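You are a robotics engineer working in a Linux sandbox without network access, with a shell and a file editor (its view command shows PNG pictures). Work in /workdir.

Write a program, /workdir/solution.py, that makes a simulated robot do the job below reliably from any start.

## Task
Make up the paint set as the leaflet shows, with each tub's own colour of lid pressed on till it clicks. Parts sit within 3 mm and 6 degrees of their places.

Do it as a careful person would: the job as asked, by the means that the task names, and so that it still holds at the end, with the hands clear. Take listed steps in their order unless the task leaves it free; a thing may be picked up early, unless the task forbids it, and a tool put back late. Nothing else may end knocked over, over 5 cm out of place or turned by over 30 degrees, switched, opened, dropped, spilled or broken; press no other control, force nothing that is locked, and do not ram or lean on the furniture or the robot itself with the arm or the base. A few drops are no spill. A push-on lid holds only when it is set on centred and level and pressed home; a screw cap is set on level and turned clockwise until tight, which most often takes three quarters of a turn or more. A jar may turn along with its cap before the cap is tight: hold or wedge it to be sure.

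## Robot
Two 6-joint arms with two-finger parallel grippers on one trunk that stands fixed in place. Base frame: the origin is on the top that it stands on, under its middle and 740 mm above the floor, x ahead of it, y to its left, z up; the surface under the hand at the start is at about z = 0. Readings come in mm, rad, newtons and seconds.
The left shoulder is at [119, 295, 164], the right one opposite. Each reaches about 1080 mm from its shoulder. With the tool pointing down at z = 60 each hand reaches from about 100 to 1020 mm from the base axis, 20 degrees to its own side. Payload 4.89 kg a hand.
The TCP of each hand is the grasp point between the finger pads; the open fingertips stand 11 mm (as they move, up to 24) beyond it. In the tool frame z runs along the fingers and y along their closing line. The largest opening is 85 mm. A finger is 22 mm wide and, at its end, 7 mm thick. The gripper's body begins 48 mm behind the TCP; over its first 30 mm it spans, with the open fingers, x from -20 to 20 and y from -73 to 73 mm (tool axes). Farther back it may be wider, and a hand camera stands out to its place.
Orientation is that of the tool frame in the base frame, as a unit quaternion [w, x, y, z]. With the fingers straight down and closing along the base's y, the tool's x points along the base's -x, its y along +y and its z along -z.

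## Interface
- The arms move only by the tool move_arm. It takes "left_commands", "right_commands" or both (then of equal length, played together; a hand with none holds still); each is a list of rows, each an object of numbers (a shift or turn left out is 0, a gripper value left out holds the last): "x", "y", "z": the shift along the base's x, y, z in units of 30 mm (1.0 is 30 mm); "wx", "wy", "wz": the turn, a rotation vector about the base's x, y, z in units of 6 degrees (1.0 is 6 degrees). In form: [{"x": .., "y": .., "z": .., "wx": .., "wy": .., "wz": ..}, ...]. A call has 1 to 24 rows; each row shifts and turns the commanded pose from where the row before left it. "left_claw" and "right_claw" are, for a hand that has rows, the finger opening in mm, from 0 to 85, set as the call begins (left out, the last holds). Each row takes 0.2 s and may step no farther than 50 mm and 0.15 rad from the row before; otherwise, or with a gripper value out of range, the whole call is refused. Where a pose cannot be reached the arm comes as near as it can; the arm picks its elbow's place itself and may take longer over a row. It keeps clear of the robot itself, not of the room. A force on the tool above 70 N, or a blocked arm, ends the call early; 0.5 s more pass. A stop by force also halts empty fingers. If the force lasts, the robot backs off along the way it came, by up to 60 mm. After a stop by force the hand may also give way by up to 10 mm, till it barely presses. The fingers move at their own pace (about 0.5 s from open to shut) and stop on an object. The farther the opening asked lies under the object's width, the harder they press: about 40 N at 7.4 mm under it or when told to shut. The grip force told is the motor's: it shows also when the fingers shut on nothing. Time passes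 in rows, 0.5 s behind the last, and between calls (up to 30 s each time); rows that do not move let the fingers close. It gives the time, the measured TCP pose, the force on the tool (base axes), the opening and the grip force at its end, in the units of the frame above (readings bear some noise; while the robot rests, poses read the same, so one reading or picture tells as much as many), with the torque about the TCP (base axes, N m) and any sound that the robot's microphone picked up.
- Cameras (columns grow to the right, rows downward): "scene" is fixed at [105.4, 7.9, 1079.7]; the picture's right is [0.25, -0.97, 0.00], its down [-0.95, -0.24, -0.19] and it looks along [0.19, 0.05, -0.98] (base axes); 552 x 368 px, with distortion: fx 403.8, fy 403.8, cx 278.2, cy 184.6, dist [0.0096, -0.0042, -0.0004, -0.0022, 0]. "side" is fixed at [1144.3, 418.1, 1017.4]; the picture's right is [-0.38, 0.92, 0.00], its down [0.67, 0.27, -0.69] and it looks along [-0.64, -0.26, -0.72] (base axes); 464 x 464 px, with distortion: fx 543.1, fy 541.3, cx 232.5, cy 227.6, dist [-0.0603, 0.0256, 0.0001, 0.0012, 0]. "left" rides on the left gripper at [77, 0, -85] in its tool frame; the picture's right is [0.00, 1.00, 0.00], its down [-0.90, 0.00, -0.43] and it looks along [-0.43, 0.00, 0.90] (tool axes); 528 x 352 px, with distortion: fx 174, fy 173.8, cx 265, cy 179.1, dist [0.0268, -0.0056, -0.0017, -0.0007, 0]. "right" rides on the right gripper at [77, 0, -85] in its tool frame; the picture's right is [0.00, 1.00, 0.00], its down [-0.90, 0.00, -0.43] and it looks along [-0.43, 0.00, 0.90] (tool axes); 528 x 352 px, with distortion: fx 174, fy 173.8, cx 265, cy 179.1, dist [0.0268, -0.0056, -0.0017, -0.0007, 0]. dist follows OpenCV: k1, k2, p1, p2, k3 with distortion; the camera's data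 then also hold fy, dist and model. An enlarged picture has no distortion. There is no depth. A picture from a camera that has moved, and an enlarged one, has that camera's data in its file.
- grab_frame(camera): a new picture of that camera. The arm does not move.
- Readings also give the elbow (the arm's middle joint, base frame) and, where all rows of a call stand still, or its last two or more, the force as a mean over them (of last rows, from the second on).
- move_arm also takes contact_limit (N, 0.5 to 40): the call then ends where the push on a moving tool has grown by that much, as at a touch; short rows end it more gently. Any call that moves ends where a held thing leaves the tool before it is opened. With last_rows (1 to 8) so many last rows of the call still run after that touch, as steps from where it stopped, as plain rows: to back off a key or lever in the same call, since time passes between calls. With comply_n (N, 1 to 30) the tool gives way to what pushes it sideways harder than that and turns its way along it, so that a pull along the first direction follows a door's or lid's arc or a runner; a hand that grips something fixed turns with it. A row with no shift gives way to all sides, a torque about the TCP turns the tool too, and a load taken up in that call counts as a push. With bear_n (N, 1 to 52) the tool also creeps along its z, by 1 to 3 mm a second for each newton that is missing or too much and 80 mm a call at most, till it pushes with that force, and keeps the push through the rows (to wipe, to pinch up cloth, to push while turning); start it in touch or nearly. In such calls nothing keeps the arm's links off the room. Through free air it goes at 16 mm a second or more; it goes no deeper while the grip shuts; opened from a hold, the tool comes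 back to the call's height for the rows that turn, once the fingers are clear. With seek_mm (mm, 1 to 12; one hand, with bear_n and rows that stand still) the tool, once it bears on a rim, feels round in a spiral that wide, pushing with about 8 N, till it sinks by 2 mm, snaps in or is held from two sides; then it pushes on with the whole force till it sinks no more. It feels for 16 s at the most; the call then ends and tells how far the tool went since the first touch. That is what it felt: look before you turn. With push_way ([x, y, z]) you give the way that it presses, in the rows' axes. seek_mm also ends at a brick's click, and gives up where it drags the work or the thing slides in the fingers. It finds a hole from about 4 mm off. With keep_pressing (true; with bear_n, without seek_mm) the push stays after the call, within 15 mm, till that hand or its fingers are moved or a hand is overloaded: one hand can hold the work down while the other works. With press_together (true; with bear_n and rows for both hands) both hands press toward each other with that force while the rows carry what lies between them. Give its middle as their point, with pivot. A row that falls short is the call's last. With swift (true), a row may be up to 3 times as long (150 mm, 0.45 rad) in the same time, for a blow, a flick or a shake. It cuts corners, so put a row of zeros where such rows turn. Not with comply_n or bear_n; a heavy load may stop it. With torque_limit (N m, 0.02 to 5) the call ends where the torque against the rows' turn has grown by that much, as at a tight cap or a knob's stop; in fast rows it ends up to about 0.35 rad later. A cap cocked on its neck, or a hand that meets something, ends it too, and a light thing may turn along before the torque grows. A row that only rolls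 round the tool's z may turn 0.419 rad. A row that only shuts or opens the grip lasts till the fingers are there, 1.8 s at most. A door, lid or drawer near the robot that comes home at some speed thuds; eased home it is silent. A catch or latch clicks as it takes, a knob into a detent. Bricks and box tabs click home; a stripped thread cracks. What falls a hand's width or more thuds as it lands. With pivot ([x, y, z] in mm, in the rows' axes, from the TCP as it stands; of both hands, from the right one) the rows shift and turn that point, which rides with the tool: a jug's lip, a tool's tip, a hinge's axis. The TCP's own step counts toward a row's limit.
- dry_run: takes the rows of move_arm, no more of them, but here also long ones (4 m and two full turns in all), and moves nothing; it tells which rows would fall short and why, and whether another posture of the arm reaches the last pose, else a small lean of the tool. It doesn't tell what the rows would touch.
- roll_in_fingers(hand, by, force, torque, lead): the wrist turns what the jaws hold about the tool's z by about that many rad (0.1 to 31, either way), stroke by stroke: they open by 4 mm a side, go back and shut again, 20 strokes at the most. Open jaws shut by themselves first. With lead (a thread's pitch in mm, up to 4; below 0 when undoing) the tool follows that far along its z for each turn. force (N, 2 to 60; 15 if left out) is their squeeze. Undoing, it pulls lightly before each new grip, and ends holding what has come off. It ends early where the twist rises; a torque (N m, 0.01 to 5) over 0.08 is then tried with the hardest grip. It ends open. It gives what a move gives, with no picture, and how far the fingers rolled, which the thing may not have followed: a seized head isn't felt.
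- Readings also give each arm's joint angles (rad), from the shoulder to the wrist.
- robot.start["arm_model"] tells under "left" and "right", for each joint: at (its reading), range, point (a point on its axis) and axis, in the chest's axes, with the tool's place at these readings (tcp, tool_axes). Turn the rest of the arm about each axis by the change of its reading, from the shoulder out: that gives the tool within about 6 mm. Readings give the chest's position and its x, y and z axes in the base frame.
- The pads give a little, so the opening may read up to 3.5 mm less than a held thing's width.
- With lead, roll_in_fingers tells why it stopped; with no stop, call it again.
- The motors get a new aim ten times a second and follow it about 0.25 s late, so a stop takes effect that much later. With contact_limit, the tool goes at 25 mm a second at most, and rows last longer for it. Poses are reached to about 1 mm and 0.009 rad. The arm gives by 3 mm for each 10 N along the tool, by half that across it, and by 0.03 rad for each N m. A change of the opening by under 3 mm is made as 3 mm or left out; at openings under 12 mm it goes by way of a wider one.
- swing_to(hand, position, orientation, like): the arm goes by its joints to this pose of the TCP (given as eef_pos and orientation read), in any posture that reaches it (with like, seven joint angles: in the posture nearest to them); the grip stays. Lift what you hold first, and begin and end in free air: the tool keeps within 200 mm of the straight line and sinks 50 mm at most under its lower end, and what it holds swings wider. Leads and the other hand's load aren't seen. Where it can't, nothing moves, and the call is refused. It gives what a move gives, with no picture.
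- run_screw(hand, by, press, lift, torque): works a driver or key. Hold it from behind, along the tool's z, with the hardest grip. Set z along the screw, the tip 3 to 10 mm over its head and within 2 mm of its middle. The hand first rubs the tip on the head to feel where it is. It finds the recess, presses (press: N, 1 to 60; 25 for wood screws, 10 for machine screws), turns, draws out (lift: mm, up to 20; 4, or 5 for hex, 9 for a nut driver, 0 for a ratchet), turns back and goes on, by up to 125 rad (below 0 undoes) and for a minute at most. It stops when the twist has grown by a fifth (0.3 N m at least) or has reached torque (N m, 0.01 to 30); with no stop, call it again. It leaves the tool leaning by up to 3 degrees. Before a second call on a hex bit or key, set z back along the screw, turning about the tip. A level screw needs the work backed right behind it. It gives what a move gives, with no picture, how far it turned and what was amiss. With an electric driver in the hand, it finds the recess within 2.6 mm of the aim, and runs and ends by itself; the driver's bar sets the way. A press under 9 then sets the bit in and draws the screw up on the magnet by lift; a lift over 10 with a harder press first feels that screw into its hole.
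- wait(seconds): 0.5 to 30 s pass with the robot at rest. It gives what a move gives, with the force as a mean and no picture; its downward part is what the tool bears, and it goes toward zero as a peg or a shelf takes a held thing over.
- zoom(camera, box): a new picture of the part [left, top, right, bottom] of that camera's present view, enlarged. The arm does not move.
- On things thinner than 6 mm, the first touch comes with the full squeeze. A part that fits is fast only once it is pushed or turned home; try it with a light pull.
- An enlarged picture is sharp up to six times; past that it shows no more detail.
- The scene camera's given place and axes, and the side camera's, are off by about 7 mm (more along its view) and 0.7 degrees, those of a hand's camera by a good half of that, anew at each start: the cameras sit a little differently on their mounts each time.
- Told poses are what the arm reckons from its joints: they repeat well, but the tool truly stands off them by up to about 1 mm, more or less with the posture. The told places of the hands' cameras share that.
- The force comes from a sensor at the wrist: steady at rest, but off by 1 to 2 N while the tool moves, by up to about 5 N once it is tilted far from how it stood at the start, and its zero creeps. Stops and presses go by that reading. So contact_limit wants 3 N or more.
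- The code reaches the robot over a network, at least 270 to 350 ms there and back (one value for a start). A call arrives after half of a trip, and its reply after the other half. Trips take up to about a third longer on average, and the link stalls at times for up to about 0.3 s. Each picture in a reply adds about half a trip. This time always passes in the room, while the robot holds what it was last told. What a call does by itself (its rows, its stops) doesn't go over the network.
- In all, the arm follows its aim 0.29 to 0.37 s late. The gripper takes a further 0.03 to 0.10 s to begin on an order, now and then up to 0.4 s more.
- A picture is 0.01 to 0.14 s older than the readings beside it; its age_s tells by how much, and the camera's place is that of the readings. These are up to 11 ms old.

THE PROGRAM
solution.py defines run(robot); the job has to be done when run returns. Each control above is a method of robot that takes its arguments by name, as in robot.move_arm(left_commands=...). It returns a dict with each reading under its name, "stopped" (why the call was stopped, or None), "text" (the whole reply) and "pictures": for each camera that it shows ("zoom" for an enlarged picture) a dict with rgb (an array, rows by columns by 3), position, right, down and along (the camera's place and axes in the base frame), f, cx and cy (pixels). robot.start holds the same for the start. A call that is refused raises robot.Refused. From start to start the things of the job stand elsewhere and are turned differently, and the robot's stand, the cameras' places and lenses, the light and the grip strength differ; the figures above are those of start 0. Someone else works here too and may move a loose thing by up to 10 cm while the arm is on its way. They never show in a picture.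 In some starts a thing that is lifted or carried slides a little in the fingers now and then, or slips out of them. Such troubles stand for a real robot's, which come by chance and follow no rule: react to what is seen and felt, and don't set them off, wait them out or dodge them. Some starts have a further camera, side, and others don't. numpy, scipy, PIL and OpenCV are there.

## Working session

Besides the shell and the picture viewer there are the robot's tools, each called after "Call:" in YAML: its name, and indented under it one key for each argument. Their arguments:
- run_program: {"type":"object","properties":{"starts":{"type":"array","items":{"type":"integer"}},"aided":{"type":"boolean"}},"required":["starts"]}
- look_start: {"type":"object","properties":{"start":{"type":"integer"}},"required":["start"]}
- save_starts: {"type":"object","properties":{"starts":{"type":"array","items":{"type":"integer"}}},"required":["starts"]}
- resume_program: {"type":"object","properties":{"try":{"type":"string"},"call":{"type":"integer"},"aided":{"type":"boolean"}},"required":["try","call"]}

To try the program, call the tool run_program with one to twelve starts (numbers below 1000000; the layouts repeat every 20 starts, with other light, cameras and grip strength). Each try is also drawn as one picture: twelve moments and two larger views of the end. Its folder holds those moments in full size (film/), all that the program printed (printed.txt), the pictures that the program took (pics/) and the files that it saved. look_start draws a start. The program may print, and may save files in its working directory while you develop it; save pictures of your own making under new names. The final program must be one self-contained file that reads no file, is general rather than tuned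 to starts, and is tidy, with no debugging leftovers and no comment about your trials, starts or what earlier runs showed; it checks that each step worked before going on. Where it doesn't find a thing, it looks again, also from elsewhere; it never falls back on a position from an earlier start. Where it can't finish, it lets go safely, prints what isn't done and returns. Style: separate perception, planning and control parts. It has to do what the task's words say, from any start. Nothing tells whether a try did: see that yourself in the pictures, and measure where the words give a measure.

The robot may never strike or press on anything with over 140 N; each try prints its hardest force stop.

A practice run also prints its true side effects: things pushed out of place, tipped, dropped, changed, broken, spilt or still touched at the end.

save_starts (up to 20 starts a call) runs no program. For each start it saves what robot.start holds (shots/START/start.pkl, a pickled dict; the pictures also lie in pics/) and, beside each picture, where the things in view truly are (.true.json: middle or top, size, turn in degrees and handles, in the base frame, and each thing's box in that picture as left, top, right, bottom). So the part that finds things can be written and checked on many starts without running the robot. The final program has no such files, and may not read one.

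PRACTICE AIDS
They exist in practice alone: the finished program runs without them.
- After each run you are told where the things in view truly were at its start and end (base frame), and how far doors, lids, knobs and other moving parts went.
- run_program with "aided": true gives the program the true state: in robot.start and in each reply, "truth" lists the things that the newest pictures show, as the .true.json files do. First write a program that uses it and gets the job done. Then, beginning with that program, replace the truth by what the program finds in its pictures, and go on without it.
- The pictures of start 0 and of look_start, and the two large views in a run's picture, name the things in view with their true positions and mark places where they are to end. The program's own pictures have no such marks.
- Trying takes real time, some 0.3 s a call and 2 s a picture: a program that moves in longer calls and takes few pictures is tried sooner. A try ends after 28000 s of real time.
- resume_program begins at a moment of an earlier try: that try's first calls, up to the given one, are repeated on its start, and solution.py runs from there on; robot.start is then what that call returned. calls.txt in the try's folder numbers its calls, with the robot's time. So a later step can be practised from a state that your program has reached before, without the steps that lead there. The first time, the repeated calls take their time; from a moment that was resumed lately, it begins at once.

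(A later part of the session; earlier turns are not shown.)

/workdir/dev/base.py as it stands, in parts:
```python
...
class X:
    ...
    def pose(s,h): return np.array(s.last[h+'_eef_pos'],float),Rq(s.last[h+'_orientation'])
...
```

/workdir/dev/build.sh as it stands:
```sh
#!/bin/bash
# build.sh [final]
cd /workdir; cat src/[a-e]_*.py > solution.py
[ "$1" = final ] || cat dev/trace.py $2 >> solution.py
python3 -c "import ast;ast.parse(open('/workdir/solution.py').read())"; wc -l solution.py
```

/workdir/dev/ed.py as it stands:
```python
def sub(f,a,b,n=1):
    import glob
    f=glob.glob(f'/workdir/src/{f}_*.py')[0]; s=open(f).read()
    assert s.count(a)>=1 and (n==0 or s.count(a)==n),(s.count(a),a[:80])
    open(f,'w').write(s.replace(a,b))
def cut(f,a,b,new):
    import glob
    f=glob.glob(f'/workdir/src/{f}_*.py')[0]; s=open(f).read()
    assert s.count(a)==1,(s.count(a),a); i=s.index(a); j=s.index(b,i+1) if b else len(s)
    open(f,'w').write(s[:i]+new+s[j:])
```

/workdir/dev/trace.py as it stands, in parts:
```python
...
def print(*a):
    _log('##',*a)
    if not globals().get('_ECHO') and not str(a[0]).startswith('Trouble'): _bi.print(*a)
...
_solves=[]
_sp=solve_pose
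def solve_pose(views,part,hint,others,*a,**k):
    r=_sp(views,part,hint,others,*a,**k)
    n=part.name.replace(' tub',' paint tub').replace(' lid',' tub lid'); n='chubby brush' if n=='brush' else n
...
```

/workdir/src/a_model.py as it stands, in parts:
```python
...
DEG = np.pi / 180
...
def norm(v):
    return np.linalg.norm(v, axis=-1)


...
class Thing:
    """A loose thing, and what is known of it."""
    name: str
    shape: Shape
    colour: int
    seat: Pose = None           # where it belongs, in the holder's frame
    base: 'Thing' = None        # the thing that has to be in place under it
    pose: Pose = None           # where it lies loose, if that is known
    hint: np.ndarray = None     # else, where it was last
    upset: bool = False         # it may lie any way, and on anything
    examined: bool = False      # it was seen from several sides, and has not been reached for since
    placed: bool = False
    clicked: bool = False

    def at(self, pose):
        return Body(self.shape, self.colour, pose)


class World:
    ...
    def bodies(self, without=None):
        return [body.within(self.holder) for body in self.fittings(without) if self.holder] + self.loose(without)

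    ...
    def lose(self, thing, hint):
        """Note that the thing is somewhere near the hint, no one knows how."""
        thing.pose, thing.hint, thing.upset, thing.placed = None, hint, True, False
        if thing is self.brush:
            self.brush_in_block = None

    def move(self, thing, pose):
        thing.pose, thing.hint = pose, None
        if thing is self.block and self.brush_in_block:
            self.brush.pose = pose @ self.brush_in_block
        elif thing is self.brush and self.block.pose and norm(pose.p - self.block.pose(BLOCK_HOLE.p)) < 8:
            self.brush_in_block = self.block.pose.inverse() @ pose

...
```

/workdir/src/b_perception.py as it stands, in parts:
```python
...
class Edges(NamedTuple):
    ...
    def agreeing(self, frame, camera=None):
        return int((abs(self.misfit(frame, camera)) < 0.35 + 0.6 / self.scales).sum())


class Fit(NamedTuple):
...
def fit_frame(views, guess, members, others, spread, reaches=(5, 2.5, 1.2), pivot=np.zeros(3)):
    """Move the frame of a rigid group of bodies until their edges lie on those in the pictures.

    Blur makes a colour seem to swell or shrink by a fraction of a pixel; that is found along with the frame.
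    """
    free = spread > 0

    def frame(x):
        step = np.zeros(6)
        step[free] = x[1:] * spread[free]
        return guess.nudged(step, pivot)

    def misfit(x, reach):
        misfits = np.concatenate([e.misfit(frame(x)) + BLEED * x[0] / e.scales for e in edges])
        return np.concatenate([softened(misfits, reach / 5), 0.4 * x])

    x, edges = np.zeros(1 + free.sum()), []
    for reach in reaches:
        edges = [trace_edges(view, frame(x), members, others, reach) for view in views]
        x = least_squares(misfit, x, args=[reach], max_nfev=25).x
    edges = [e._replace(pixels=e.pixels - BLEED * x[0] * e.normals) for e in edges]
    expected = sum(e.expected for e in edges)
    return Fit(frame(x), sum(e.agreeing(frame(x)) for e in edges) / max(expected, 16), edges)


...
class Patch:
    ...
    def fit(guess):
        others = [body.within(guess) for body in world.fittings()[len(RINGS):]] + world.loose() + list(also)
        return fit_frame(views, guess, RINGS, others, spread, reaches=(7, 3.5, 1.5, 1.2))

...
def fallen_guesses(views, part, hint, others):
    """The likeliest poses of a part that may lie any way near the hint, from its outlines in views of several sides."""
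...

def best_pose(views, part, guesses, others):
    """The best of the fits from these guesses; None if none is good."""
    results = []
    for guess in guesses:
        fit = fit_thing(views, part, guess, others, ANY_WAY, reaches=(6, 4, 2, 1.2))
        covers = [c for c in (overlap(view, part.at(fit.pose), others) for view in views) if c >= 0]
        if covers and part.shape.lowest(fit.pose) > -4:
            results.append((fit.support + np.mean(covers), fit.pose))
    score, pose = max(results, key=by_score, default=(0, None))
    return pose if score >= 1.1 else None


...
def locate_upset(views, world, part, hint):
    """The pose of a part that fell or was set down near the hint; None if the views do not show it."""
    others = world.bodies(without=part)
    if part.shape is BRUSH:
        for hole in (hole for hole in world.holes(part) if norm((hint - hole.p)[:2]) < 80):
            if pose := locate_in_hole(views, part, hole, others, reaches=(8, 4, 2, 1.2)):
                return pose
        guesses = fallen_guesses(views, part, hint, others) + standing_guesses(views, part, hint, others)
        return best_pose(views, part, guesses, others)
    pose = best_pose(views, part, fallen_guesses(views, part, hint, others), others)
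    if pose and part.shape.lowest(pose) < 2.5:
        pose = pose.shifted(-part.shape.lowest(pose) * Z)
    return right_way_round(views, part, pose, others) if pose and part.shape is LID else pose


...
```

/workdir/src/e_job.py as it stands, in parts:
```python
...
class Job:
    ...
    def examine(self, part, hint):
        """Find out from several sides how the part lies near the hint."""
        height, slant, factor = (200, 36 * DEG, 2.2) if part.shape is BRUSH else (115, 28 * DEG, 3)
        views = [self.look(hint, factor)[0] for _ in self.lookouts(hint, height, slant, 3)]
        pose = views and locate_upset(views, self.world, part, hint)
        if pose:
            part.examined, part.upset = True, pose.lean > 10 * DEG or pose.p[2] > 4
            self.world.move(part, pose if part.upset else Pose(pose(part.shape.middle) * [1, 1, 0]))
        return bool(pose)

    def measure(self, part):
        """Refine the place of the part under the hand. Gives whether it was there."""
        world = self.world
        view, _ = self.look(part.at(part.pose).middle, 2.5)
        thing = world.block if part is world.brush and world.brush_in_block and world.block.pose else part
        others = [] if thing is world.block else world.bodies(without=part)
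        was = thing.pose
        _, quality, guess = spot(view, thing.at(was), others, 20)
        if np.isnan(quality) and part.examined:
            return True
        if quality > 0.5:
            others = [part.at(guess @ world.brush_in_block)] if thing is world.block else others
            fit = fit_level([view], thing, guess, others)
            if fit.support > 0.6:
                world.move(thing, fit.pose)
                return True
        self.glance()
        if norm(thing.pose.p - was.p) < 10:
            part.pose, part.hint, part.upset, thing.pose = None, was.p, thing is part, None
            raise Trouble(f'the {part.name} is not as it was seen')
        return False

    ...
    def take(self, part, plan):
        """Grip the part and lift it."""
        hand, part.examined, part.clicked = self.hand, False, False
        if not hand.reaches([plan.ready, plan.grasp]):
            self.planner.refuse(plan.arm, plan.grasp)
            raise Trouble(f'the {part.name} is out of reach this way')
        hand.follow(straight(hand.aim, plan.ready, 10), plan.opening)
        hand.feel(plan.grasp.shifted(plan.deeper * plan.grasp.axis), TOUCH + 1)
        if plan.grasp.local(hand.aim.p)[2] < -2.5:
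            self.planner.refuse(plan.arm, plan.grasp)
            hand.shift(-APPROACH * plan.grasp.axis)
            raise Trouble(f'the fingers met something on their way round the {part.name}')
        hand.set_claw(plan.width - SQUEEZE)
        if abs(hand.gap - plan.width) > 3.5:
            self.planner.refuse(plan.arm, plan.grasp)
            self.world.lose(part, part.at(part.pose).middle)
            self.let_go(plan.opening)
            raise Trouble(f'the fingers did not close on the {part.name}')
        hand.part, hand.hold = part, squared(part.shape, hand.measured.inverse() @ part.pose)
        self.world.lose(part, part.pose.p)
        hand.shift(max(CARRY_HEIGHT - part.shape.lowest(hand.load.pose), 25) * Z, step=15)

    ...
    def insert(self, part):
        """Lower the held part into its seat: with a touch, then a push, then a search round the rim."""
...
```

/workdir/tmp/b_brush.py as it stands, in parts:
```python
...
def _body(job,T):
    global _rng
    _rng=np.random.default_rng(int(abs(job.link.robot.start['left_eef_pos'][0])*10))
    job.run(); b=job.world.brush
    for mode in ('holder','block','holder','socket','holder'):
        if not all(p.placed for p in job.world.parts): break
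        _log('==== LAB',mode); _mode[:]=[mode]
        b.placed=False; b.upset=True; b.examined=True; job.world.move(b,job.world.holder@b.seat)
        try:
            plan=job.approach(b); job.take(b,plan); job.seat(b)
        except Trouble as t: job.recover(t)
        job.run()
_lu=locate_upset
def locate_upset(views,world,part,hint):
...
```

```bash
cd /workdir; cat > tmp/e5.py <<'EOF'
import sys; sys.path.insert(0,'dev')
from ed import *
sub('b','''def best_pose(views, part, guesses, others):
    """The best of the fits from these guesses; None if none is good."""''','''def best_pose(views, part, guesses, others, least):
    """The best of the fits from these guesses; None if its support and its overlap add up to less than least."""''')
sub('b','return pose if score >= 1.1 else None','return pose if score >= least else None')
sub('b','return best_pose(views, part, guesses, others)','return best_pose(views, part, guesses, others, 1.27)')
sub('b','fallen_guesses(views, part, hint, others), others)','fallen_guesses(views, part, hint, others), others, 1.1)')
sub('a','''    examined: bool = False      # it was seen from several sides, and has not been reached for since
''','''    sightings: int = 0          # how often it was found here from several sides, since it was last reached for
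''')
sub('e','''            part.examined, part.upset = True, pose.lean > 10 * DEG or pose.p[2] > 4
''','''            part.sightings = 2 if part.hint is not None and norm(pose.p - part.hint) < 5 else 1
            part.upset = pose.lean > 10 * DEG or pose.p[2] > 4
''')
sub('e','''        if np.isnan(quality) and part.examined:
            return True
''','')
sub('e','''                world.move(thing, fit.pose)
                return True
''','''                world.move(thing, fit.pose)
                return True
        if part.sightings >= (1 if np.isnan(quality) else 2):
            return True
''')
sub('e','hand, part.examined, part.clicked = self.hand, False, False','hand, part.sightings, part.clicked = self.hand, 0, False')
sub('e','self.world.lose(part, part.pose.p)','self.world.lose(part, part.at(part.pose).middle)')
EOF
python3 tmp/e5.py; grep -n "examined" src/*.py dev/*.py; sed -n '/LAB block/,/LAB holder/p' runs/019_start62/trace.txt | cut -c1-200 | head -60
```

```text
==== LAB block
  [433] t809.0 measure: brush [389.7, -89.8, 8.0] lean0 yaw-90 sup0.92/75 TRUE [389.0, -90.0, 83.0] tilt0 z[8.0, 157.0]
    [436] t815.5 lim 5 [389.6, -90.0, 114.7] F [0.8, -0.2, 0.5] gap 29.1 
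  [438] t819.7 take: brush left seat open29 hold [  0.4   0.  106.9] pitch -0.1 gap 12.8
   DROP brush over block
## Trouble: the brush slipped out of the fingers.
  [457] t850.7 examine: brush hint [425. -74.  16.] -> [446.7, -33.1, 14.7] lean90 yaw-71 TRUE [414.0, -100.0, 15.0] tilt90 z[5.0, 24.0]
  [467] t880.6 measure: brush [446.9, -33.7, 14.7] lean90 yaw-70 sup0.95/154 TRUE [414.0, -100.0, 15.0] tilt90 z[5.0, 24.0]
    [470] t888.4 lim 5 [428.1, -92.4, 30.7] F [-0.9, -0.6, 1.9] gap 20.5 
    [472] t892.4 lim None [427.6, -92.4, 78.9] F [-1.0, -0.5, 1.6] gap 4.5 the held thing left the tool
## Trouble: the brush slipped out of the fingers.
  [485] t911.3 examine: brush hint [445. -61.  16.] -> [459.8, -20.1, 8.1] lean90 yaw-19 TRUE [435.0, -90.0, 7.0] tilt90 z[-2.0, 16.0]
  [491] t934.7 measure: brush [459.8, -21.8, 8.1] lean90 yaw-19 sup1.00/150 TRUE [435.0, -90.0, 7.0] tilt90 z[-2.0, 16.0]
    [494] t946.2 lim 5 [432.8, -103.3, 31.2] F [0.8, -0.3, 0.6] gap 16.3 touch
## Trouble: the fingers did not close on the brush.
  [510] t970.4 examine: brush hint [441. -74.  16.] -> [459.5, -20.0, 7.9] lean90 yaw-110 TRUE [435.0, -90.0, 7.0] tilt90 z[-3.0, 16.0]
  [521] t1019.0 measure: brush [457.4, -21.5, 7.9] lean90 yaw-109 sup0.95/148 TRUE [435.0, -90.0, 7.0] tilt90 z[-3.0, 16.0]
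    [524] t1031.0 lim 5 [431.3, -103.5, 30.7] F [-0.3, 0.3, 0.6] gap 16.3 touch
## Trouble: the fingers did not close on the brush.
  [540] t1055.2 examine: brush hint [437. -74.  16.] -> [455.8, -19.0, 8.4] lean91 yaw71 TRUE [434.0, -90.0, 6.0] tilt90 z[-3.0, 16.0]
## Trouble: no way was found to take the brush.
  [553] t1088.4 examine: brush hint [442. -60.  16.] -> [455.9, -19.5, 8.8] lean90 yaw34 TRUE [434.0, -90.0, 6.0] tilt90 z[-3.0, 16.0]
  [572] t1146.6 measure: brush [456.6, -19.5, 8.8] lean90 yaw34 sup0.98/149 TRUE [434.0, -90.0, 6.0] tilt90 z[-3.0, 16.0]
    [575] t1156.7 lim 5 [431.1, -110.6, 31.5] F [0.2, 1.2, 1.4] gap 16.3 touch
  [577] t1160.7 take: brush right seat open16 hold [64.4 -0.  73.5] pitch -55.5 gap 11.2
  [580] t1167.1 measure_hold: [64.   0.8 73.5] pitch -55.3 sup1.00/96 TRUE [388.0, -93.0, 130.0] tilt1 z[56.0, 205.0]
  [584] t1170.7 measure_hold: [64.1  0.8 73.2] pitch -55.5 sup1.00/96 TRUE [385.0, -94.0, 130.0] tilt1 z[56.0, 205.0]
  [585] t1173.0 hover: goal [366.2 -75.  102.3] holder [360.6  24.1] -93.4 sup0.44/8
    [586] t1175.3 lim 4 [365.7, -75.2, 132.7] F [-2.5, 1.0, -0.7] gap 0.0 touch
## Trouble: the brush slipped out of the fingers.
  [599] t1196.7 examine: brush hint [ 433. -131.   16.] -> [402.4, -94.9, 17.9] lean95 yaw126 TRUE [451.0, -151.0, 10.0] tilt95 z[-3.0, 24.0]
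  [606] t1219.4 measure: brush [403.3, -95.1, 17.9] lean95 yaw126 sup1.00/152 TRUE [451.0, -151.0, 10.0] tilt95 z[-3.0, 24.0]
    [609] t1226.1 lim 5 [468.0, -171.6, 25.6] F [0.0, 0.6, -0.1] gap 28.8 
  [611] t1230.0 take: brush right seat open29 hold [65.5 -0.  76.1] pitch -50.2 gap 12.8
## Trouble: the brush does not show as expected in the fingers.
    [617] t1248.2 lim 4 [373.5, -261.1, 24.5] F [0.0, 0.9, 0.5] gap 12.8 touch
  [619] t1252.1 set_down: done
  [627] t1267.0 is_seated: yellow lid True off [-0.1  0.3  1. ] lean 0.0 sup1.00/54 TRUE [389.0, -34.0, 37.0] tilt0 z[31.0, 43.0]
  [627] t1267.0 is_seated: orange lid True off [-0.2 -0.3  1.8] lean 0.0 sup1.00/58 TRUE [389.0, 24.0, 37.0] tilt0 z[31.0, 43.0]
  [627] t1267.0 is_seated: red lid True off [ 0.4 -0.1  1.7] lean 0.0 sup1.00/70 TRUE [390.0, 81.0, 37.0] tilt0 z[31.0, 43.0]
  [627] t1267.0 is_seated: purple lid True off [-0.3  0.2  0.7] lean 0.0 sup0.88/56 TRUE [329.0, -34.0, 37.0] tilt0 z[31.0, 43.0]
  [627] t1267.0 is_seated: blue lid True off [-0.1 -0.1  1.3] lean 0.0 sup1.00/57 TRUE [330.0, 24.0, 37.0] tilt0 z[31.0, 43.0]
  [627] t1267.0 is_seated: green lid True off [ 0.2 -0.4  1.9] lean 0.0 sup0.97/69 TRUE [330.0, 82.0, 37.0] tilt0 z[31.0, 43.0]
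  [640] t1288.3 examine: brush hint [ 352. -222.   16.] -> [322.3, -171.9, 9.0] lean90 yaw111 TRUE [361.0, -236.0, 7.0] tilt90 z[0.0, 13.0]
  [646] t1304.5 measure: brush [322.9, -172.1, 9.0] lean90 yaw111 sup1.00/154 TRUE [361.0, -236.0, 7.0] tilt90 z[0.0, 13.0]
    [649] t1311.3 lim 5 [373.8, -256.5, 25.5] F [0.4, 0.0, 1.3] gap 28.8 
    [651] t1315.7 lim None [373.2, -257.0, 79.4] F [0.1, 0.6, -0.7] gap 3.5 the held thing left the tool
## Trouble: the brush slipped out of the fingers.
  [664] t1334.2 examine: brush hint [ 349. -226.   16.] -> [326.2, -186.4, 8.9] lean90 yaw175 TRUE [366.0, -250.0, 7.0] tilt90 z[-2.0, 15.0]
  [670] t1349.0 measure: brush [326.2, -186.4, 8.9] lean90 yaw175 sup0.72/155 TRUE [366.0, -250.0, 7.0] tilt90 z[-2.0, 15.0]
    [673] t1355.6 lim 5 [376.8, -269.6, 25.3] F [0.4, 0.0, 0.6] gap 29.1 
  [675] t1359.6 take: brush right seat open29 hold [-70.7  -0.   69.7] pitch 55.6 gap 12.8
  [678] t1365.4 measure_hold: [-66.4  -0.4  69.7] pitch 55.2 sup0.95/60 TRUE [387.0, -85.0, 131.0] tilt1 z[56.0, 205.0]
  [685] t1376.7 measure_hold: [-66.6  -0.4  69. ] pitch 55.8 sup1.00/38 TRUE [387.0, -91.0, 127.0] tilt1 z[52.0, 202.0]
  [686] t1379.0 hover: goal [369.3 -81.1 101.8] holder [357.9  23.8] -90.7 sup0.00/0
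    [687] t1382.7 lim 4 [369.5, -81.1, 105.0] F [-2.3, 1.7, 1.6] gap 12.8 touch
  [690] t1386.6 is_seated: brush True off [ 0.6 -0.   0.5] lean 0.4 sup0.95/101 TRUE [388.0, -90.0, 83.0] tilt0 z[8.0, 157.0]
  [697] t1400.5 is_seated: yellow lid True off [ 0.5 -0.3  1.3] lean 0.0 sup1.00/54 TRUE [389.0, -34.0, 37.0] tilt0 z[31.0, 43.0]
  [697] t1400.5 is_seated: orange lid True off [ 0.  -0.5  1.7] lean 0.0 sup1.00/58 TRUE [389.0, 24.0, 37.0] tilt0 z[31.0, 43.0]
  [697] t1400.5 is_seated: red lid True off [ 0.6 -0.1  2.3] lean 0.0 sup1.00/73 TRUE [390.0, 81.0, 37.0] tilt0 z[31.0, 43.0]
```

```bash
cd /workdir; grep -h "hover:" runs/01[689]_*/trace.txt | sed 's/.*sup//' | awk -F/ '{print int($2/10)*10}' | sort -n | uniq -c | head -30; grep -h -B2 "hover:" runs/01[689]_*/trace.txt | grep -B2 -E "sup[0-9.]+/[0-9]{1,2}$" | grep -B1 "hover" | grep -B1 -E "hover.*/[0-4]?[0-9]$" | cut -c1-150 | head -60
```

```text
      2 0
      1 50
      3 60
      1 70
     12 80
     14 90
     16 100
     28 110
     26 120
     21 130
     22 140
     12 150
     16 160
     10 170
     10 180
      3 190
     10 200
      9 210
      9 220
      2 230
      7 240
      9 250
      8 260
      2 270
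      3 280
      4 290
      3 300
      2 310
      4 320
      3 330
  [584] t1170.7 measure_hold: [64.1  0.8 73.2] pitch -55.5 sup1.00/96 TRUE [385.0, -94.0, 130.0] tilt1 z[56.0, 205.0]
  [585] t1173.0 hover: goal [366.2 -75.  102.3] holder [360.6  24.1] -93.4 sup0.44/8
--
  [685] t1376.7 measure_hold: [-66.6  -0.4  69. ] pitch 55.8 sup1.00/38 TRUE [387.0, -91.0, 127.0] tilt1 z[52.0, 202.0]
  [686] t1379.0 hover: goal [369.3 -81.1 101.8] holder [357.9  23.8] -90.7 sup0.00/0
```

```bash
cd /workdir; python3 - <<'EOF'
import sys; sys.path.insert(0,'dev')
from ed import *
sub('b','''    expected = sum(e.expected for e in edges)
    return Fit(frame(x), sum(e.agreeing(frame(x)) for e in edges) / max(expected, 16), edges)''','''    expected = max(sum(e.expected for e in edges), 8 + 8 * len(members))
    return Fit(frame(x), sum(e.agreeing(frame(x)) for e in edges) / expected, edges)''')
s=open('dev/trace.py').read()
s=s.replace('''_sp=solve_pose
def solve_pose(views,part,hint,others,*a,**k):
    r=_sp(views,part,hint,others,*a,**k)''','''_sp=locate_upset
def locate_upset(views,world,part,hint):
    r=_sp(views,world,part,hint); others=world.bodies(without=part)''')
open('dev/trace.py','w').write(s)
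s=open('tmp/b_brush.py').read(); s=s[:s.index('_lu=locate_upset')].replace('b.examined=True','b.sightings=1').replace("('holder','block','holder','socket','holder')","('holder','block','holder','block')")
open('tmp/b_brush.py','w').write(s)
EOF
dev/build.sh dev tmp/b_brush.py
```

```text
2058 solution.py
```

Call:
run_program:
  starts: [64,66,81,62]
  aided: true

```text
start 64: the program ran to its end; ended at 1401 s after 715 calls; force stops 0; side effects: none; picture: runs/020_start64/film.png
truly, at the start (base frame, mm): paint holder middle [233.0, 69.0, 19.0], turned -96.0 degrees; red paint tub middle [228.0, -115.0, 15.0], turned 172.0 degrees; orange paint tub middle [289.0, 296.0, 15.0], turned 128.0 degrees; yellow paint tub middle [80.0, 220.0, 15.0], turned 79.0 degrees; green paint tub middle [347.0, 179.0, 15.0], turned 71.0 degrees; blue paint tub middle [422.0, 201.0, 15.0], turned 108.0 degrees; purple paint tub middle [207.0, 362.0, 15.0], turned 44.0 degrees; chubby brush middle [399.0, 14.0, 83.0], turned -88.0 degrees; red tub lid middle [165.0, 264.0, 6.0], turned 4.0 degrees; orange tub lid middle [92.0, -85.0, 6.0], turned 69.0 degrees; yellow tub lid middle [346.0, -158.0, 6.0], turned 150.0 degrees; green tub lid middle [105.0, 130.0, 6.0], turned -126.0 degrees; blue tub lid middle [380.0, -261.0, 6.0], turned 59.0 degrees; purple tub lid middle [169.0, -144.0, 6.0], turned -127.0 degrees; leaflet middle [571.0, 146.0, 133.0], turned -92.0 degrees; brush block middle [399.0, 14.0, 18.0], turned -88.0 degrees
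truly, at the end (base frame, mm): paint holder middle [233.0, 69.0, 19.0], turned -96.0 degrees; red paint tub middle [271.0, 148.0, 23.0], turned -174.0 degrees; orange paint tub middle [265.0, 90.0, 23.0], turned 113.0 degrees; yellow paint tub middle [260.0, 32.0, 23.0], turned 65.0 degrees; green paint tub middle [211.0, 154.0, 23.0], turned 71.0 degrees; blue paint tub middle [206.0, 96.0, 23.0], turned 123.0 degrees; purple paint tub middle [200.0, 39.0, 23.0], turned 58.0 degrees; chubby brush middle [254.0, -24.0, 83.0], turned 145.0 degrees; red tub lid middle [271.0, 148.0, 37.0], turned -11.0 degrees; orange tub lid middle [265.0, 90.0, 37.0], turned -126.0 degrees; yellow tub lid middle [260.0, 32.0, 37.0], turned -175.0 degrees; green tub lid middle [211.0, 154.0, 37.0], turned -141.0 degrees; blue tub lid middle [206.0, 96.0, 37.0], turned 120.0 degrees; purple tub lid middle [200.0, 39.0, 37.0], turned -112.0 degrees
The paint set is made up.
The paint set is made up.
The paint set is made up.
The paint set is made up.
The paint set is made up.

start 66: the program ran to its end; ended at 1553 s after 788 calls; force stops 0; side effects: none; picture: runs/020_start66/film.png
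truly, at the start (base frame, mm): paint holder middle [276.0, -107.0, 19.0], turned -177.0 degrees; red paint tub middle [132.0, 186.0, 15.0], turned -178.0 degrees; orange paint tub middle [304.0, -3.0, 15.0], turned -94.0 degrees; yellow paint tub middle [454.0, 103.0, 15.0], turned 62.0 degrees; green paint tub middle [232.0, 292.0, 15.0], turned 37.0 degrees; blue paint tub middle [331.0, 288.0, 15.0], turned -25.0 degrees; purple paint tub middle [492.0, 203.0, 15.0], turned -107.0 degrees; chubby brush middle [526.0, -124.0, 83.0], turned -99.0 degrees; red tub lid middle [247.0, 6.0, 6.0], turned -117.0 degrees; orange tub lid middle [560.0, -219.0, 6.0], turned -86.0 degrees; yellow tub lid middle [447.0, -159.0, 6.0], turned -21.0 degrees; green tub lid middle [522.0, 23.0, 6.0], turned -93.0 degrees; blue tub lid middle [292.0, -252.0, 6.0], turned 131.0 degrees; purple tub lid middle [352.0, -359.0, 6.0], turned -131.0 degrees; leaflet middle [683.0, 106.0, 133.0], turned -89.0 degrees; brush block middle [526.0, -124.0, 18.0], turned -99.0 degrees
truly, at the end (base frame, mm): paint holder middle [277.0, -107.0, 19.0], turned -177.0 degrees; red paint tub middle [360.0, -134.0, 23.0], turned 161.0 degrees; orange paint tub middle [302.0, -136.0, 23.0], turned -109.0 degrees; yellow paint tub middle [244.0, -139.0, 23.0], turned 17.0 degrees; green paint tub middle [357.0, -74.0, 23.0], turned 6.0 degrees; blue paint tub middle [300.0, -77.0, 23.0], turned -85.0 degrees; purple paint tub middle [242.0, -78.0, 23.0], turned -152.0 degrees; chubby brush middle [188.0, -141.0, 83.0], turned 131.0 degrees; red tub lid middle [360.0, -134.0, 37.0], turned -146.0 degrees; orange tub lid middle [302.0, -136.0, 37.0], turned -69.0 degrees; yellow tub lid middle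 [244.0, -139.0, 37.0], turned -11.0 degrees; green tub lid middle [357.0, -74.0, 37.0], turned -110.0 degrees; blue tub lid middle [300.0, -77.0, 37.0], turned 145.0 degrees; purple tub lid middle [242.0, -78.0, 37.0], turned -55.0 degrees
The paint set is made up.
The paint set is made up.
The paint set is made up.
The paint set is made up.
The paint set is made up.

start 81: the program ran to its end; ended at 1279 s after 662 calls; force stops 0; side effects: none; picture: runs/020_start81/film.png
truly, at the start (base frame, mm): paint holder middle [188.0, 152.0, 19.0], turned 150.0 degrees; red paint tub middle [444.0, 269.0, 15.0], turned 7.0 degrees; orange paint tub middle [181.0, 385.0, 15.0], turned 114.0 degrees; yellow paint tub middle [395.0, 345.0, 15.0], turned 78.0 degrees; green paint tub middle [205.0, 309.0, 15.0], turned -95.0 degrees; blue paint tub middle [383.0, 130.0, 15.0], turned -116.0 degrees; purple paint tub middle [465.0, 163.0, 15.0], turned 65.0 degrees; chubby brush middle [400.0, 4.0, 83.0], turned -110.0 degrees; red tub lid middle [119.0, -40.0, 6.0], turned 165.0 degrees; orange tub lid middle [506.0, -110.0, 6.0], turned -179.0 degrees; yellow tub lid middle [291.0, -60.0, 6.0], turned -67.0 degrees; green tub lid middle [535.0, -2.0, 6.0], turned 143.0 degrees; blue tub lid middle [441.0, -198.0, 6.0], turned -83.0 degrees; purple tub lid middle [253.0, -173.0, 6.0], turned 42.0 degrees; leaflet middle [634.0, 255.0, 133.0], turned -93.0 degrees; brush block middle [400.0, 4.0, 18.0], turned -110.0 degrees
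truly, at the end (base frame, mm): paint holder middle [188.0, 152.0, 19.0], turned 151.0 degrees; red paint tub middle [245.0, 86.0, 23.0], turned 11.0 degrees; orange paint tub middle [194.0, 115.0, 23.0], turned 100.0 degrees; yellow paint tub middle [144.0, 143.0, 23.0], turned 18.0 degrees; green paint tub middle [274.0, 138.0, 23.0], turned -110.0 degrees; blue paint tub middle [224.0, 167.0, 23.0], turned -100.0 degrees; purple paint tub middle [173.0, 195.0, 23.0], turned 95.0 degrees; chubby brush middle [95.0, 170.0, 83.0], turned 83.0 degrees; red tub lid middle [245.0, 86.0, 37.0], turned 165.0 degrees; orange tub lid middle [194.0, 115.0, 37.0], turned -134.0 degrees; yellow tub lid middle [144.0, 143.0, 37.0], turned -37.0 degrees; green tub lid middle [274.0, 138.0, 37.0], turned 159.0 degrees; blue tub lid middle [224.0, 167.0, 37.0], turned -23.0 degrees; purple tub lid middle [173.0, 195.0, 37.0], turned 117.0 degrees
The paint set is made up.
The paint set is made up.
The paint set is made up.
The paint set is made up.
The paint set is made up.

start 62: the program ran to its end; ended at 1338 s after 677 calls; force stops 0; side effects: none; picture: runs/020_start62/film.png
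truly, at the start (base frame, mm): paint holder middle [360.0, 0.0, 19.0], turned -90.0 degrees; red paint tub middle [382.0, 240.0, 15.0], turned 35.0 degrees; orange paint tub middle [499.0, 40.0, 15.0], turned 41.0 degrees; yellow paint tub middle [498.0, 175.0, 15.0], turned -100.0 degrees; green paint tub middle [443.0, 345.0, 15.0], turned -140.0 degrees; blue paint tub middle [146.0, 17.0, 15.0], turned 146.0 degrees; purple paint tub middle [312.0, 273.0, 15.0], turned -97.0 degrees; chubby brush middle [486.0, -79.0, 83.0], turned -87.0 degrees; red tub lid middle [490.0, 114.0, 6.0], turned -67.0 degrees; orange tub lid middle [213.0, -185.0, 6.0], turned 104.0 degrees; yellow tub lid middle [225.0, 33.0, 6.0], turned 1.0 degrees; green tub lid middle [289.0, -210.0, 6.0], turned -118.0 degrees; blue tub lid middle [286.0, -276.0, 6.0], turned -159.0 degrees; purple tub lid middle [219.0, -57.0, 6.0], turned 156.0 degrees; leaflet middle [674.0, 92.0, 133.0], turned -87.0 degrees; brush block middle [486.0, -79.0, 18.0], turned -87.0 degrees
truly, at the end (base frame, mm): paint holder middle [360.0, 0.0, 19.0], turned -90.0 degrees; red paint tub middle [390.0, 81.0, 23.0], turned 21.0 degrees; orange paint tub middle [390.0, 24.0, 23.0], turned 25.0 degrees; yellow paint tub middle [390.0, -35.0, 23.0], turned -115.0 degrees; green paint tub middle [331.0, 82.0, 23.0], turned 174.0 degrees; blue paint tub middle [330.0, 24.0, 23.0], turned 116.0 degrees; purple paint tub middle [329.0, -34.0, 23.0], turned -126.0 degrees; chubby brush middle [390.0, -90.0, 83.0], turned 102.0 degrees; red tub lid middle [390.0, 81.0, 37.0], turned -67.0 degrees; orange tub lid middle [390.0, 24.0, 37.0], turned 130.0 degrees; yellow tub lid middle [390.0, -35.0, 37.0],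 turned 15.0 degrees; green tub lid middle [331.0, 82.0, 37.0], turned -88.0 degrees; blue tub lid middle [330.0, 24.0, 37.0], turned -144.0 degrees; purple tub lid middle [329.0, -34.0, 37.0], turned 172.0 degrees
The paint set is made up.
The paint set is made up.
The paint set is made up.
The paint set is made up.
The paint set is made up.
```

```bash
cd /workdir; for s in 62 64 66 81; do echo == $s; grep "##\|-> None\|LAB" runs/020_start$s/trace.txt | grep -v "slipped out\|made up" | cut -c1-130; done; for s in 61 63 69 85; do echo == $s; sed '/DROP brush/,$d' runs/018_start$s/trace.txt | grep "##\|FAKE\|-> None\|prepare: sh\|SEEK" | cut -c1-130; done
```

```text
== 62
## Trouble: the fingers did not close on the orange lid.
==== LAB holder
==== LAB block
## Trouble: the brush is not as it was seen.
==== LAB holder
==== LAB block
## Trouble: the brush does not show as expected in the fingers.
== 64
==== LAB holder
## Trouble: the brush is not as it was seen.
==== LAB block
## Trouble: the brush is not as it was seen.
  [463] t856.0 examine: brush hint [328.  68.  16.] -> None TRUE [406.0, 23.0, 110.0] tilt0 z[35.0, 184.0]
  [472] t876.6 examine: brush hint [364.  48.  16.] -> None TRUE [406.0, 23.0, 110.0] tilt0 z[35.0, 184.0]
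==== LAB holder
==== LAB block
== 66
## Trouble: the fingers did not close on the red tub.
  [166] t332.2 examine: purple tub hint [731. 504.  16.] -> None TRUE [477.0, 184.0, 15.0] tilt0 z[0.0, 30.0]
==== LAB holder
  [451] t864.8 examine: brush hint [ 271. -126.   16.] -> None TRUE [267.0, -119.0, 83.0] tilt0 z[8.0, 157.0]
## Trouble: the brush is not as it was seen.
==== LAB block
## Trouble: the brush is not as it was seen.
## Trouble: the brush is not as it was seen.
## Trouble: the brush is not as it was seen.
==== LAB holder
==== LAB block
  [725] t1401.9 examine: brush hint [459. -14.  16.] -> None TRUE [383.0, 69.0, 7.0] tilt90 z[-2.0, 15.0]
  [735] t1425.3 examine: brush hint [507.  45.  16.] -> None TRUE [383.0, 69.0, 7.0] tilt90 z[-2.0, 15.0]
  [745] t1451.2 examine: brush hint [ 526. -124.   82.] -> None TRUE [383.0, 69.0, 7.0] tilt90 z[-2.0, 15.0]
== 81
==== LAB holder
==== LAB block
==== LAB holder
  [531] t993.7 examine: brush hint [402.   2.  16.] -> None TRUE [173.0, 154.0, 83.0] tilt0 z[8.0, 157.0]
## Trouble: the brush is not as it was seen.
  [561] t1056.0 examine: brush hint [399.  -1.  16.] -> None TRUE [173.0, 154.0, 83.0] tilt0 z[8.0, 157.0]
==== LAB block
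== 61
  [25] t64.5 prepare: shift [23.   4.2  0. ] missing [] strangers []
   FAKE move holder [ 62. -55.   0.]
   FAKE move holder [ 24. -44.   0.]
   FAKE move red tub [-43.  39.   0.]
   FAKE move green tub [-11.  40.   0.]
## Trouble: the fingers met something on their way round the green tub.
   FAKE move orange lid [ -8. -54.   0.]
## Trouble: the fingers did not close on the orange lid.
   FAKE move holder [46.  7.  0.]
   FAKE move blue lid [ -1. -42.   0.]
   FAKE move brush block [-32. -37.   0.]
== 63
  [25] t58.0 prepare: shift [ 5.3 -1.2  0. ] missing [] strangers []
   FAKE move holder [-10.  45.   0.]
   FAKE move holder [-45.  50.   0.]
   FAKE move red tub [ 22. -63.   0.]
   FAKE move green tub [29. 61.  0.]
## Trouble: the fingers did not close on the green tub.
   FAKE move orange lid [-33.  24.   0.]
## Trouble: the fingers did not close on the orange lid.
   FAKE move holder [ 88. -23.   0.]
      SEEK ['the right tool went since the first touch: [-0.4, 1.9, -8.8]']
   FAKE move blue lid [-32. -62.   0.]
   FAKE move brush block [-12.  42.   0.]
== 69
  [25] t63.7 prepare: shift [13.6  7.5  0. ] missing [] strangers [array([568., 598.,  16.])]
   FAKE move holder [  4. -59.   0.]
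   FAKE move holder [-15.  45.   0.]
   FAKE move red tub [-82.  33.   0.]
## Trouble: no way was found to take the red tub.
   FAKE move green tub [-15.  93.   0.]
## Trouble: the fingers did not close on the green tub.
   FAKE move orange lid [-73.  25.   0.]
## Trouble: the fingers did not close on the orange lid.
   FAKE move holder [-29. -38.   0.]
   FAKE move blue lid [ 83. -53.   0.]
## Trouble: the fingers did not close on the blue lid.
   FAKE move brush block [90. 18.  0.]
== 85
  [25] t62.9 prepare: shift [-16.7  -5.7   0. ] missing [] strangers []
   FAKE move holder [24. 47.  0.]
   FAKE move holder [-16.  93.   0.]
   FAKE move red tub [-52.  85.   0.]
   FAKE move green tub [-57.  50.   0.]
## Trouble: the fingers did not close on the green tub.
   FAKE move orange lid [46. 15.  0.]
## Trouble: the fingers met something on their way round the orange lid.
   FAKE move holder [ 33. -62.   0.]
   FAKE move blue lid [40. 15.  0.]
   FAKE move brush block [-1. 57.  0.]
```

```bash
cd /workdir; grep -B4 -A6 "did not close on the orange lid" runs/020_start62/trace.txt | cut -c1-200; echo; grep -B4 -A16 "did not close on the red tub" runs/020_start66/trace.txt | cut -c1-200; echo;  grep -B3 -A3 "did not close on the blue lid" runs/018_start69/trace.txt | cut -c1-200; echo; grep -B9 -A3 "SEEK" runs/018_start63/trace.txt | cut -c1-200; grep -B3 -A3 "no way was found to take the red" runs/018_start69/trace.txt | cut -c1-200;
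```

```text
    [184] t365.0 lim 16 [390.5, -35.0, 57.4] F [-0.2, 0.9, 1.4] gap 33.9 heard: snap touch
  [187] t368.8 is_seated: yellow lid True off [0.3 0.  0.5] lean 0.0 sup1.00/29 TRUE [390.0, -35.0, 37.0] tilt0 z[31.0, 43.0]
  [193] t377.1 measure: orange lid [213.1, -184.6, 0.0] lean0 yaw0 sup0.98/51 TRUE [213.0, -185.0, 6.0] tilt0 z[0.0, 12.0]
    [196] t383.5 lim 5 [213.5, -184.7, 25.4] F [0.2, 0.5, 0.3] gap 50.6 
## Trouble: the fingers did not close on the orange lid.
  [212] t406.5 examine: orange lid hint [ 218. -238.   16.] -> [220.4, -241.1, 0.0] lean0 yaw0 TRUE [221.0, -241.0, 6.0] tilt0 z[0.0, 12.0]
  [218] t417.1 measure: orange lid [220.8, -240.7, 0.0] lean0 yaw0 sup1.00/52 TRUE [221.0, -241.0, 6.0] tilt0 z[0.0, 12.0]
    [221] t423.6 lim 5 [220.9, -241.3, 26.1] F [0.2, 0.4, 0.3] gap 50.6 
  [223] t427.6 take: orange lid left seat open50 hold [-0.1 -0.  26. ] pitch 0.0 gap 33.9
  [226] t432.0 measure_hold: [ 0.3 -0.1 27.9] pitch 0.1 sup0.94/32 TRUE [391.0, 23.0, 60.0] tilt0 z[54.0, 67.0]
  [227] t434.4 hover: goal [389.8  24.   58.9] holder [360.   24.5] -90.5 sup0.85/164

  [70] t140.3 is_seated: orange tub True off [-0.1 -0.1 -0.7] lean 0.0 sup0.98/92 TRUE [302.0, -135.0, 23.0] tilt0 z[8.0, 38.0]
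  [88] t187.7 calibrate: right [ 0.4  0.5 -5.2] [-0.4   0.12 -0.28] holder [299.9, -105.5, 0.0] lean0 yaw-177
  [94] t195.6 measure: red tub [132.3, 185.7, 0.0] lean0 yaw0 sup1.00/98 TRUE [132.0, 186.0, 15.0] tilt0 z[0.0, 30.0]
    [97] t201.8 lim 5 [132.5, 184.9, 37.4] F [0.0, -0.1, 0.9] gap 47.2 
## Trouble: the fingers did not close on the red tub.
  [114] t227.2 examine: red tub hint [ 39. 201.  16.] -> [33.2, 202.1, 0.0] lean0 yaw0 TRUE [33.0, 202.0, 15.0] tilt0 z[0.0, 30.0]
  [120] t238.7 measure: red tub [32.9, 202.5, 0.0] lean0 yaw0 sup1.00/97 TRUE [33.0, 202.0, 15.0] tilt0 z[0.0, 30.0]
    [123] t245.0 lim 5 [33.5, 203.1, 37.5] F [0.8, -0.3, 0.2] gap 47.2 
  [125] t248.7 take: red tub right seat open47 hold [-0.1 -0.  37.6] pitch 0.1 gap 30.9
  [128] t253.9 measure_hold: [ 0.4 -0.  37. ] pitch 0.2 sup0.99/86 TRUE [361.0, -133.0, 71.0] tilt0 z[56.0, 86.0]
  [129] t256.0 hover: goal [ 359.7 -133.5   45. ] holder [ 299.9 -106.2] -177.0 sup0.92/220
    [130] t259.4 lim 4 [359.8, -132.8, 53.1] F [1.1, -0.5, -0.1] gap 30.9 touch
    [131] t262.0 lim 9 [360.1, -133.3, 45.6] F [0.2, 0.0, 1.6] gap 30.9 touch
  [134] t265.5 is_seated: red tub True off [-0.5  0.2 -0.5] lean 0.0 sup1.00/90 TRUE [360.0, -134.0, 23.0] tilt0 z[8.0, 38.0]
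  [140] t274.3 measure: purple tub [492.2, 203.6, 0.0] lean0 yaw0 sup1.00/97 TRUE [492.0, 203.0, 15.0] tilt0 z[0.0, 30.0]
    [143] t280.5 lim 5 [492.1, 204.1, 36.8] F [0.9, -0.6, 0.0] gap 47.7 
  [145] t284.3 take: purple tub right seat open47 hold [-0.5 -0.  37. ] pitch 0.2 gap 30.9
    [147] t286.2 lim None [440.3, 144.8, 92.6] F [0.5, -1.2, -0.3] gap 21.6 the held thing left the tool
## Trouble: the purple tub slipped out of the fingers.
  [166] t332.2 examine: purple tub hint [731. 504.  16.] -> None TRUE [477.0, 184.0, 15.0] tilt0 z[0.0, 30.0]
  [176] t352.7 examine: purple tub hint [480. 184.  16.] -> [476.7, 184.1, 0.0] lean0 yaw0 TRUE [477.0, 184.0, 15.0] tilt0 z[0.0, 30.0]

  [366] MOVED blue lid [ 155. -132.    0.] -> [ 73. -82.   0.]
  [372] t670.3 measure: blue lid [72.5, -81.2, 0.0] lean0 yaw0 sup1.00/71 TRUE [72.0, -81.0, 6.0] tilt0 z[0.0, 12.0]
    [375] t676.8 lim 5 [74.6, -83.8, 24.6] F [-0.2, -0.7, 0.1] gap 49.6 
## Trouble: the fingers did not close on the blue lid.
  [392] t702.9 examine: blue lid hint [   2. -138.   16.] -> [-3.6, -138.4, 0.0] lean0 yaw0 TRUE [-3.0, -138.0, 6.0] tilt0 z[0.0, 12.0]
  [398] t712.6 measure: blue lid [-3.6, -138.7, 0.0] lean0 yaw0 sup1.00/71 TRUE [-3.0, -138.0, 6.0] tilt0 z[0.0, 12.0]
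    [401] t719.4 lim 5 [-4.2, -142.2, 24.2] F [-0.6, -0.7, -0.2] gap 50.5 

    [260] t440.6 lim 5 [361.0, -196.1, 25.3] F [-0.3, -0.1, 0.1] gap 50.1 
  [262] t444.4 take: red lid right seat open50 hold [-0.5  0.  25.3] pitch 0.1 gap 34.1
   FAKE move holder [ 88. -23.   0.]
  [265] t448.7 measure_hold: [-0.4  0.4 25.2] pitch 0.6 sup1.00/33 TRUE [312.0, 192.0, 63.0] tilt0 z[57.0, 69.0]
  [268] t452.1 measure_hold: [-0.3  0.3 25.2] pitch 0.9 sup1.00/33 TRUE [215.0, 214.0, 63.0] tilt0 z[56.0, 69.0]
  [269] t454.0 hover: goal [214.2 213.9  56.2] holder [221.3 148.7] -56.5 sup0.89/137
    [270] t456.6 lim 4 [214.6, 214.2, 57.4] F [-0.2, -0.4, 0.8] gap 34.1 touch
    [271] t459.4 lim 16 [215.0, 214.4, 49.9] F [-1.1, 0.3, 10.4] gap 34.1 
    [272] t467.3 lim None [214.5, 216.4, 40.8] F [-0.1, -1.1, 1.0] gap 33.5 heard: snap it sank and bears again, or is held from two sides
      SEEK ['the right tool went since the first touch: [-0.4, 1.9, -8.8]']
  [275] t470.9 is_seated: red lid True off [-0.5  0.5  0.2] lean 0.0 sup1.00/31 TRUE [215.0, 216.0, 37.0] tilt0 z[31.0, 43.0]
  [281] t479.6 measure: purple lid [436.2, -209.7, -0.0] lean0 yaw0 sup1.00/50 TRUE [437.0, -210.0, 6.0] tilt0 z[0.0, 12.0]
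    [284] t485.6 lim 5 [436.5, -210.0, 26.2] F [-0.5, 0.1, 0.3] gap 49.7 
    [135] dry right hand would fall short: row 20 (row 20: the arm would meet the robot's body; short by 62.0 mm and 0.087 rad; no clear posture
    [136] dry right hand would fall short: row 20 (row 20: the arm would meet the robot's body; short by 62.0 mm and 0.087 rad; no clear posture
    [137] dry right hand would fall short: row 20 (row 20: the arm would meet the robot's body; short by 61.0 mm and 0.052 rad; no clear posture
## Trouble: no way was found to take the red tub.
    [138] dry right hand would fall short: row 21 (row 21: the arm would meet the other arm; short by 3.0 mm and 0.0 rad; no clear posture reach
  [143] MOVED blue tub [375. 319.  -0.] -> [366. 314.  -0.]
  [149] t283.6 measure: red tub [214.8, 348.3, 0.0] lean0 yaw0 sup1.00/97 TRUE [215.0, 349.0, 15.0] tilt0 z[0.0, 30.0]
```

```bash
cd /workdir; ls runs/018_start69/pics | head -8; python3 - <<'EOF'
import cv2,glob,numpy as np
a=sorted(glob.glob('/workdir/runs/018_start69/pics/*scene*.png')); b=sorted(glob.glob('/workdir/runs/020_start66/pics/*scene*.png'))
print(a,b)
c=[cv2.resize(cv2.imread(x[1 if len(x)>1 else 0]),None,fx=1.4,fy=1.4) for x in (a,b)]
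cv2.imwrite('/workdir/tmp/o.png',np.hstack(c))
EOF
```

```text
000_left.json
000_left.png
000_right.json
000_right.png
000_scene.json
000_scene.png
000_side.json
000_side.png
['/workdir/runs/018_start69/pics/000_scene.png', '/workdir/runs/018_start69/pics/013_scene.png', '/workdir/runs/018_start69/pics/1002_scene.png', '/workdir/runs/018_start69/pics/1117_scene.png', '/workdir/runs/018_start69/pics/547_scene.png', '/workdir/runs/018_start69/pics/643_scene.png', '/workdir/runs/018_start69/pics/755_scene.png', '/workdir/runs/018_start69/pics/890_scene.png'] ['/workdir/runs/020_start66/pics/000_scene.png', '/workdir/runs/020_start66/pics/013_scene.png']
```

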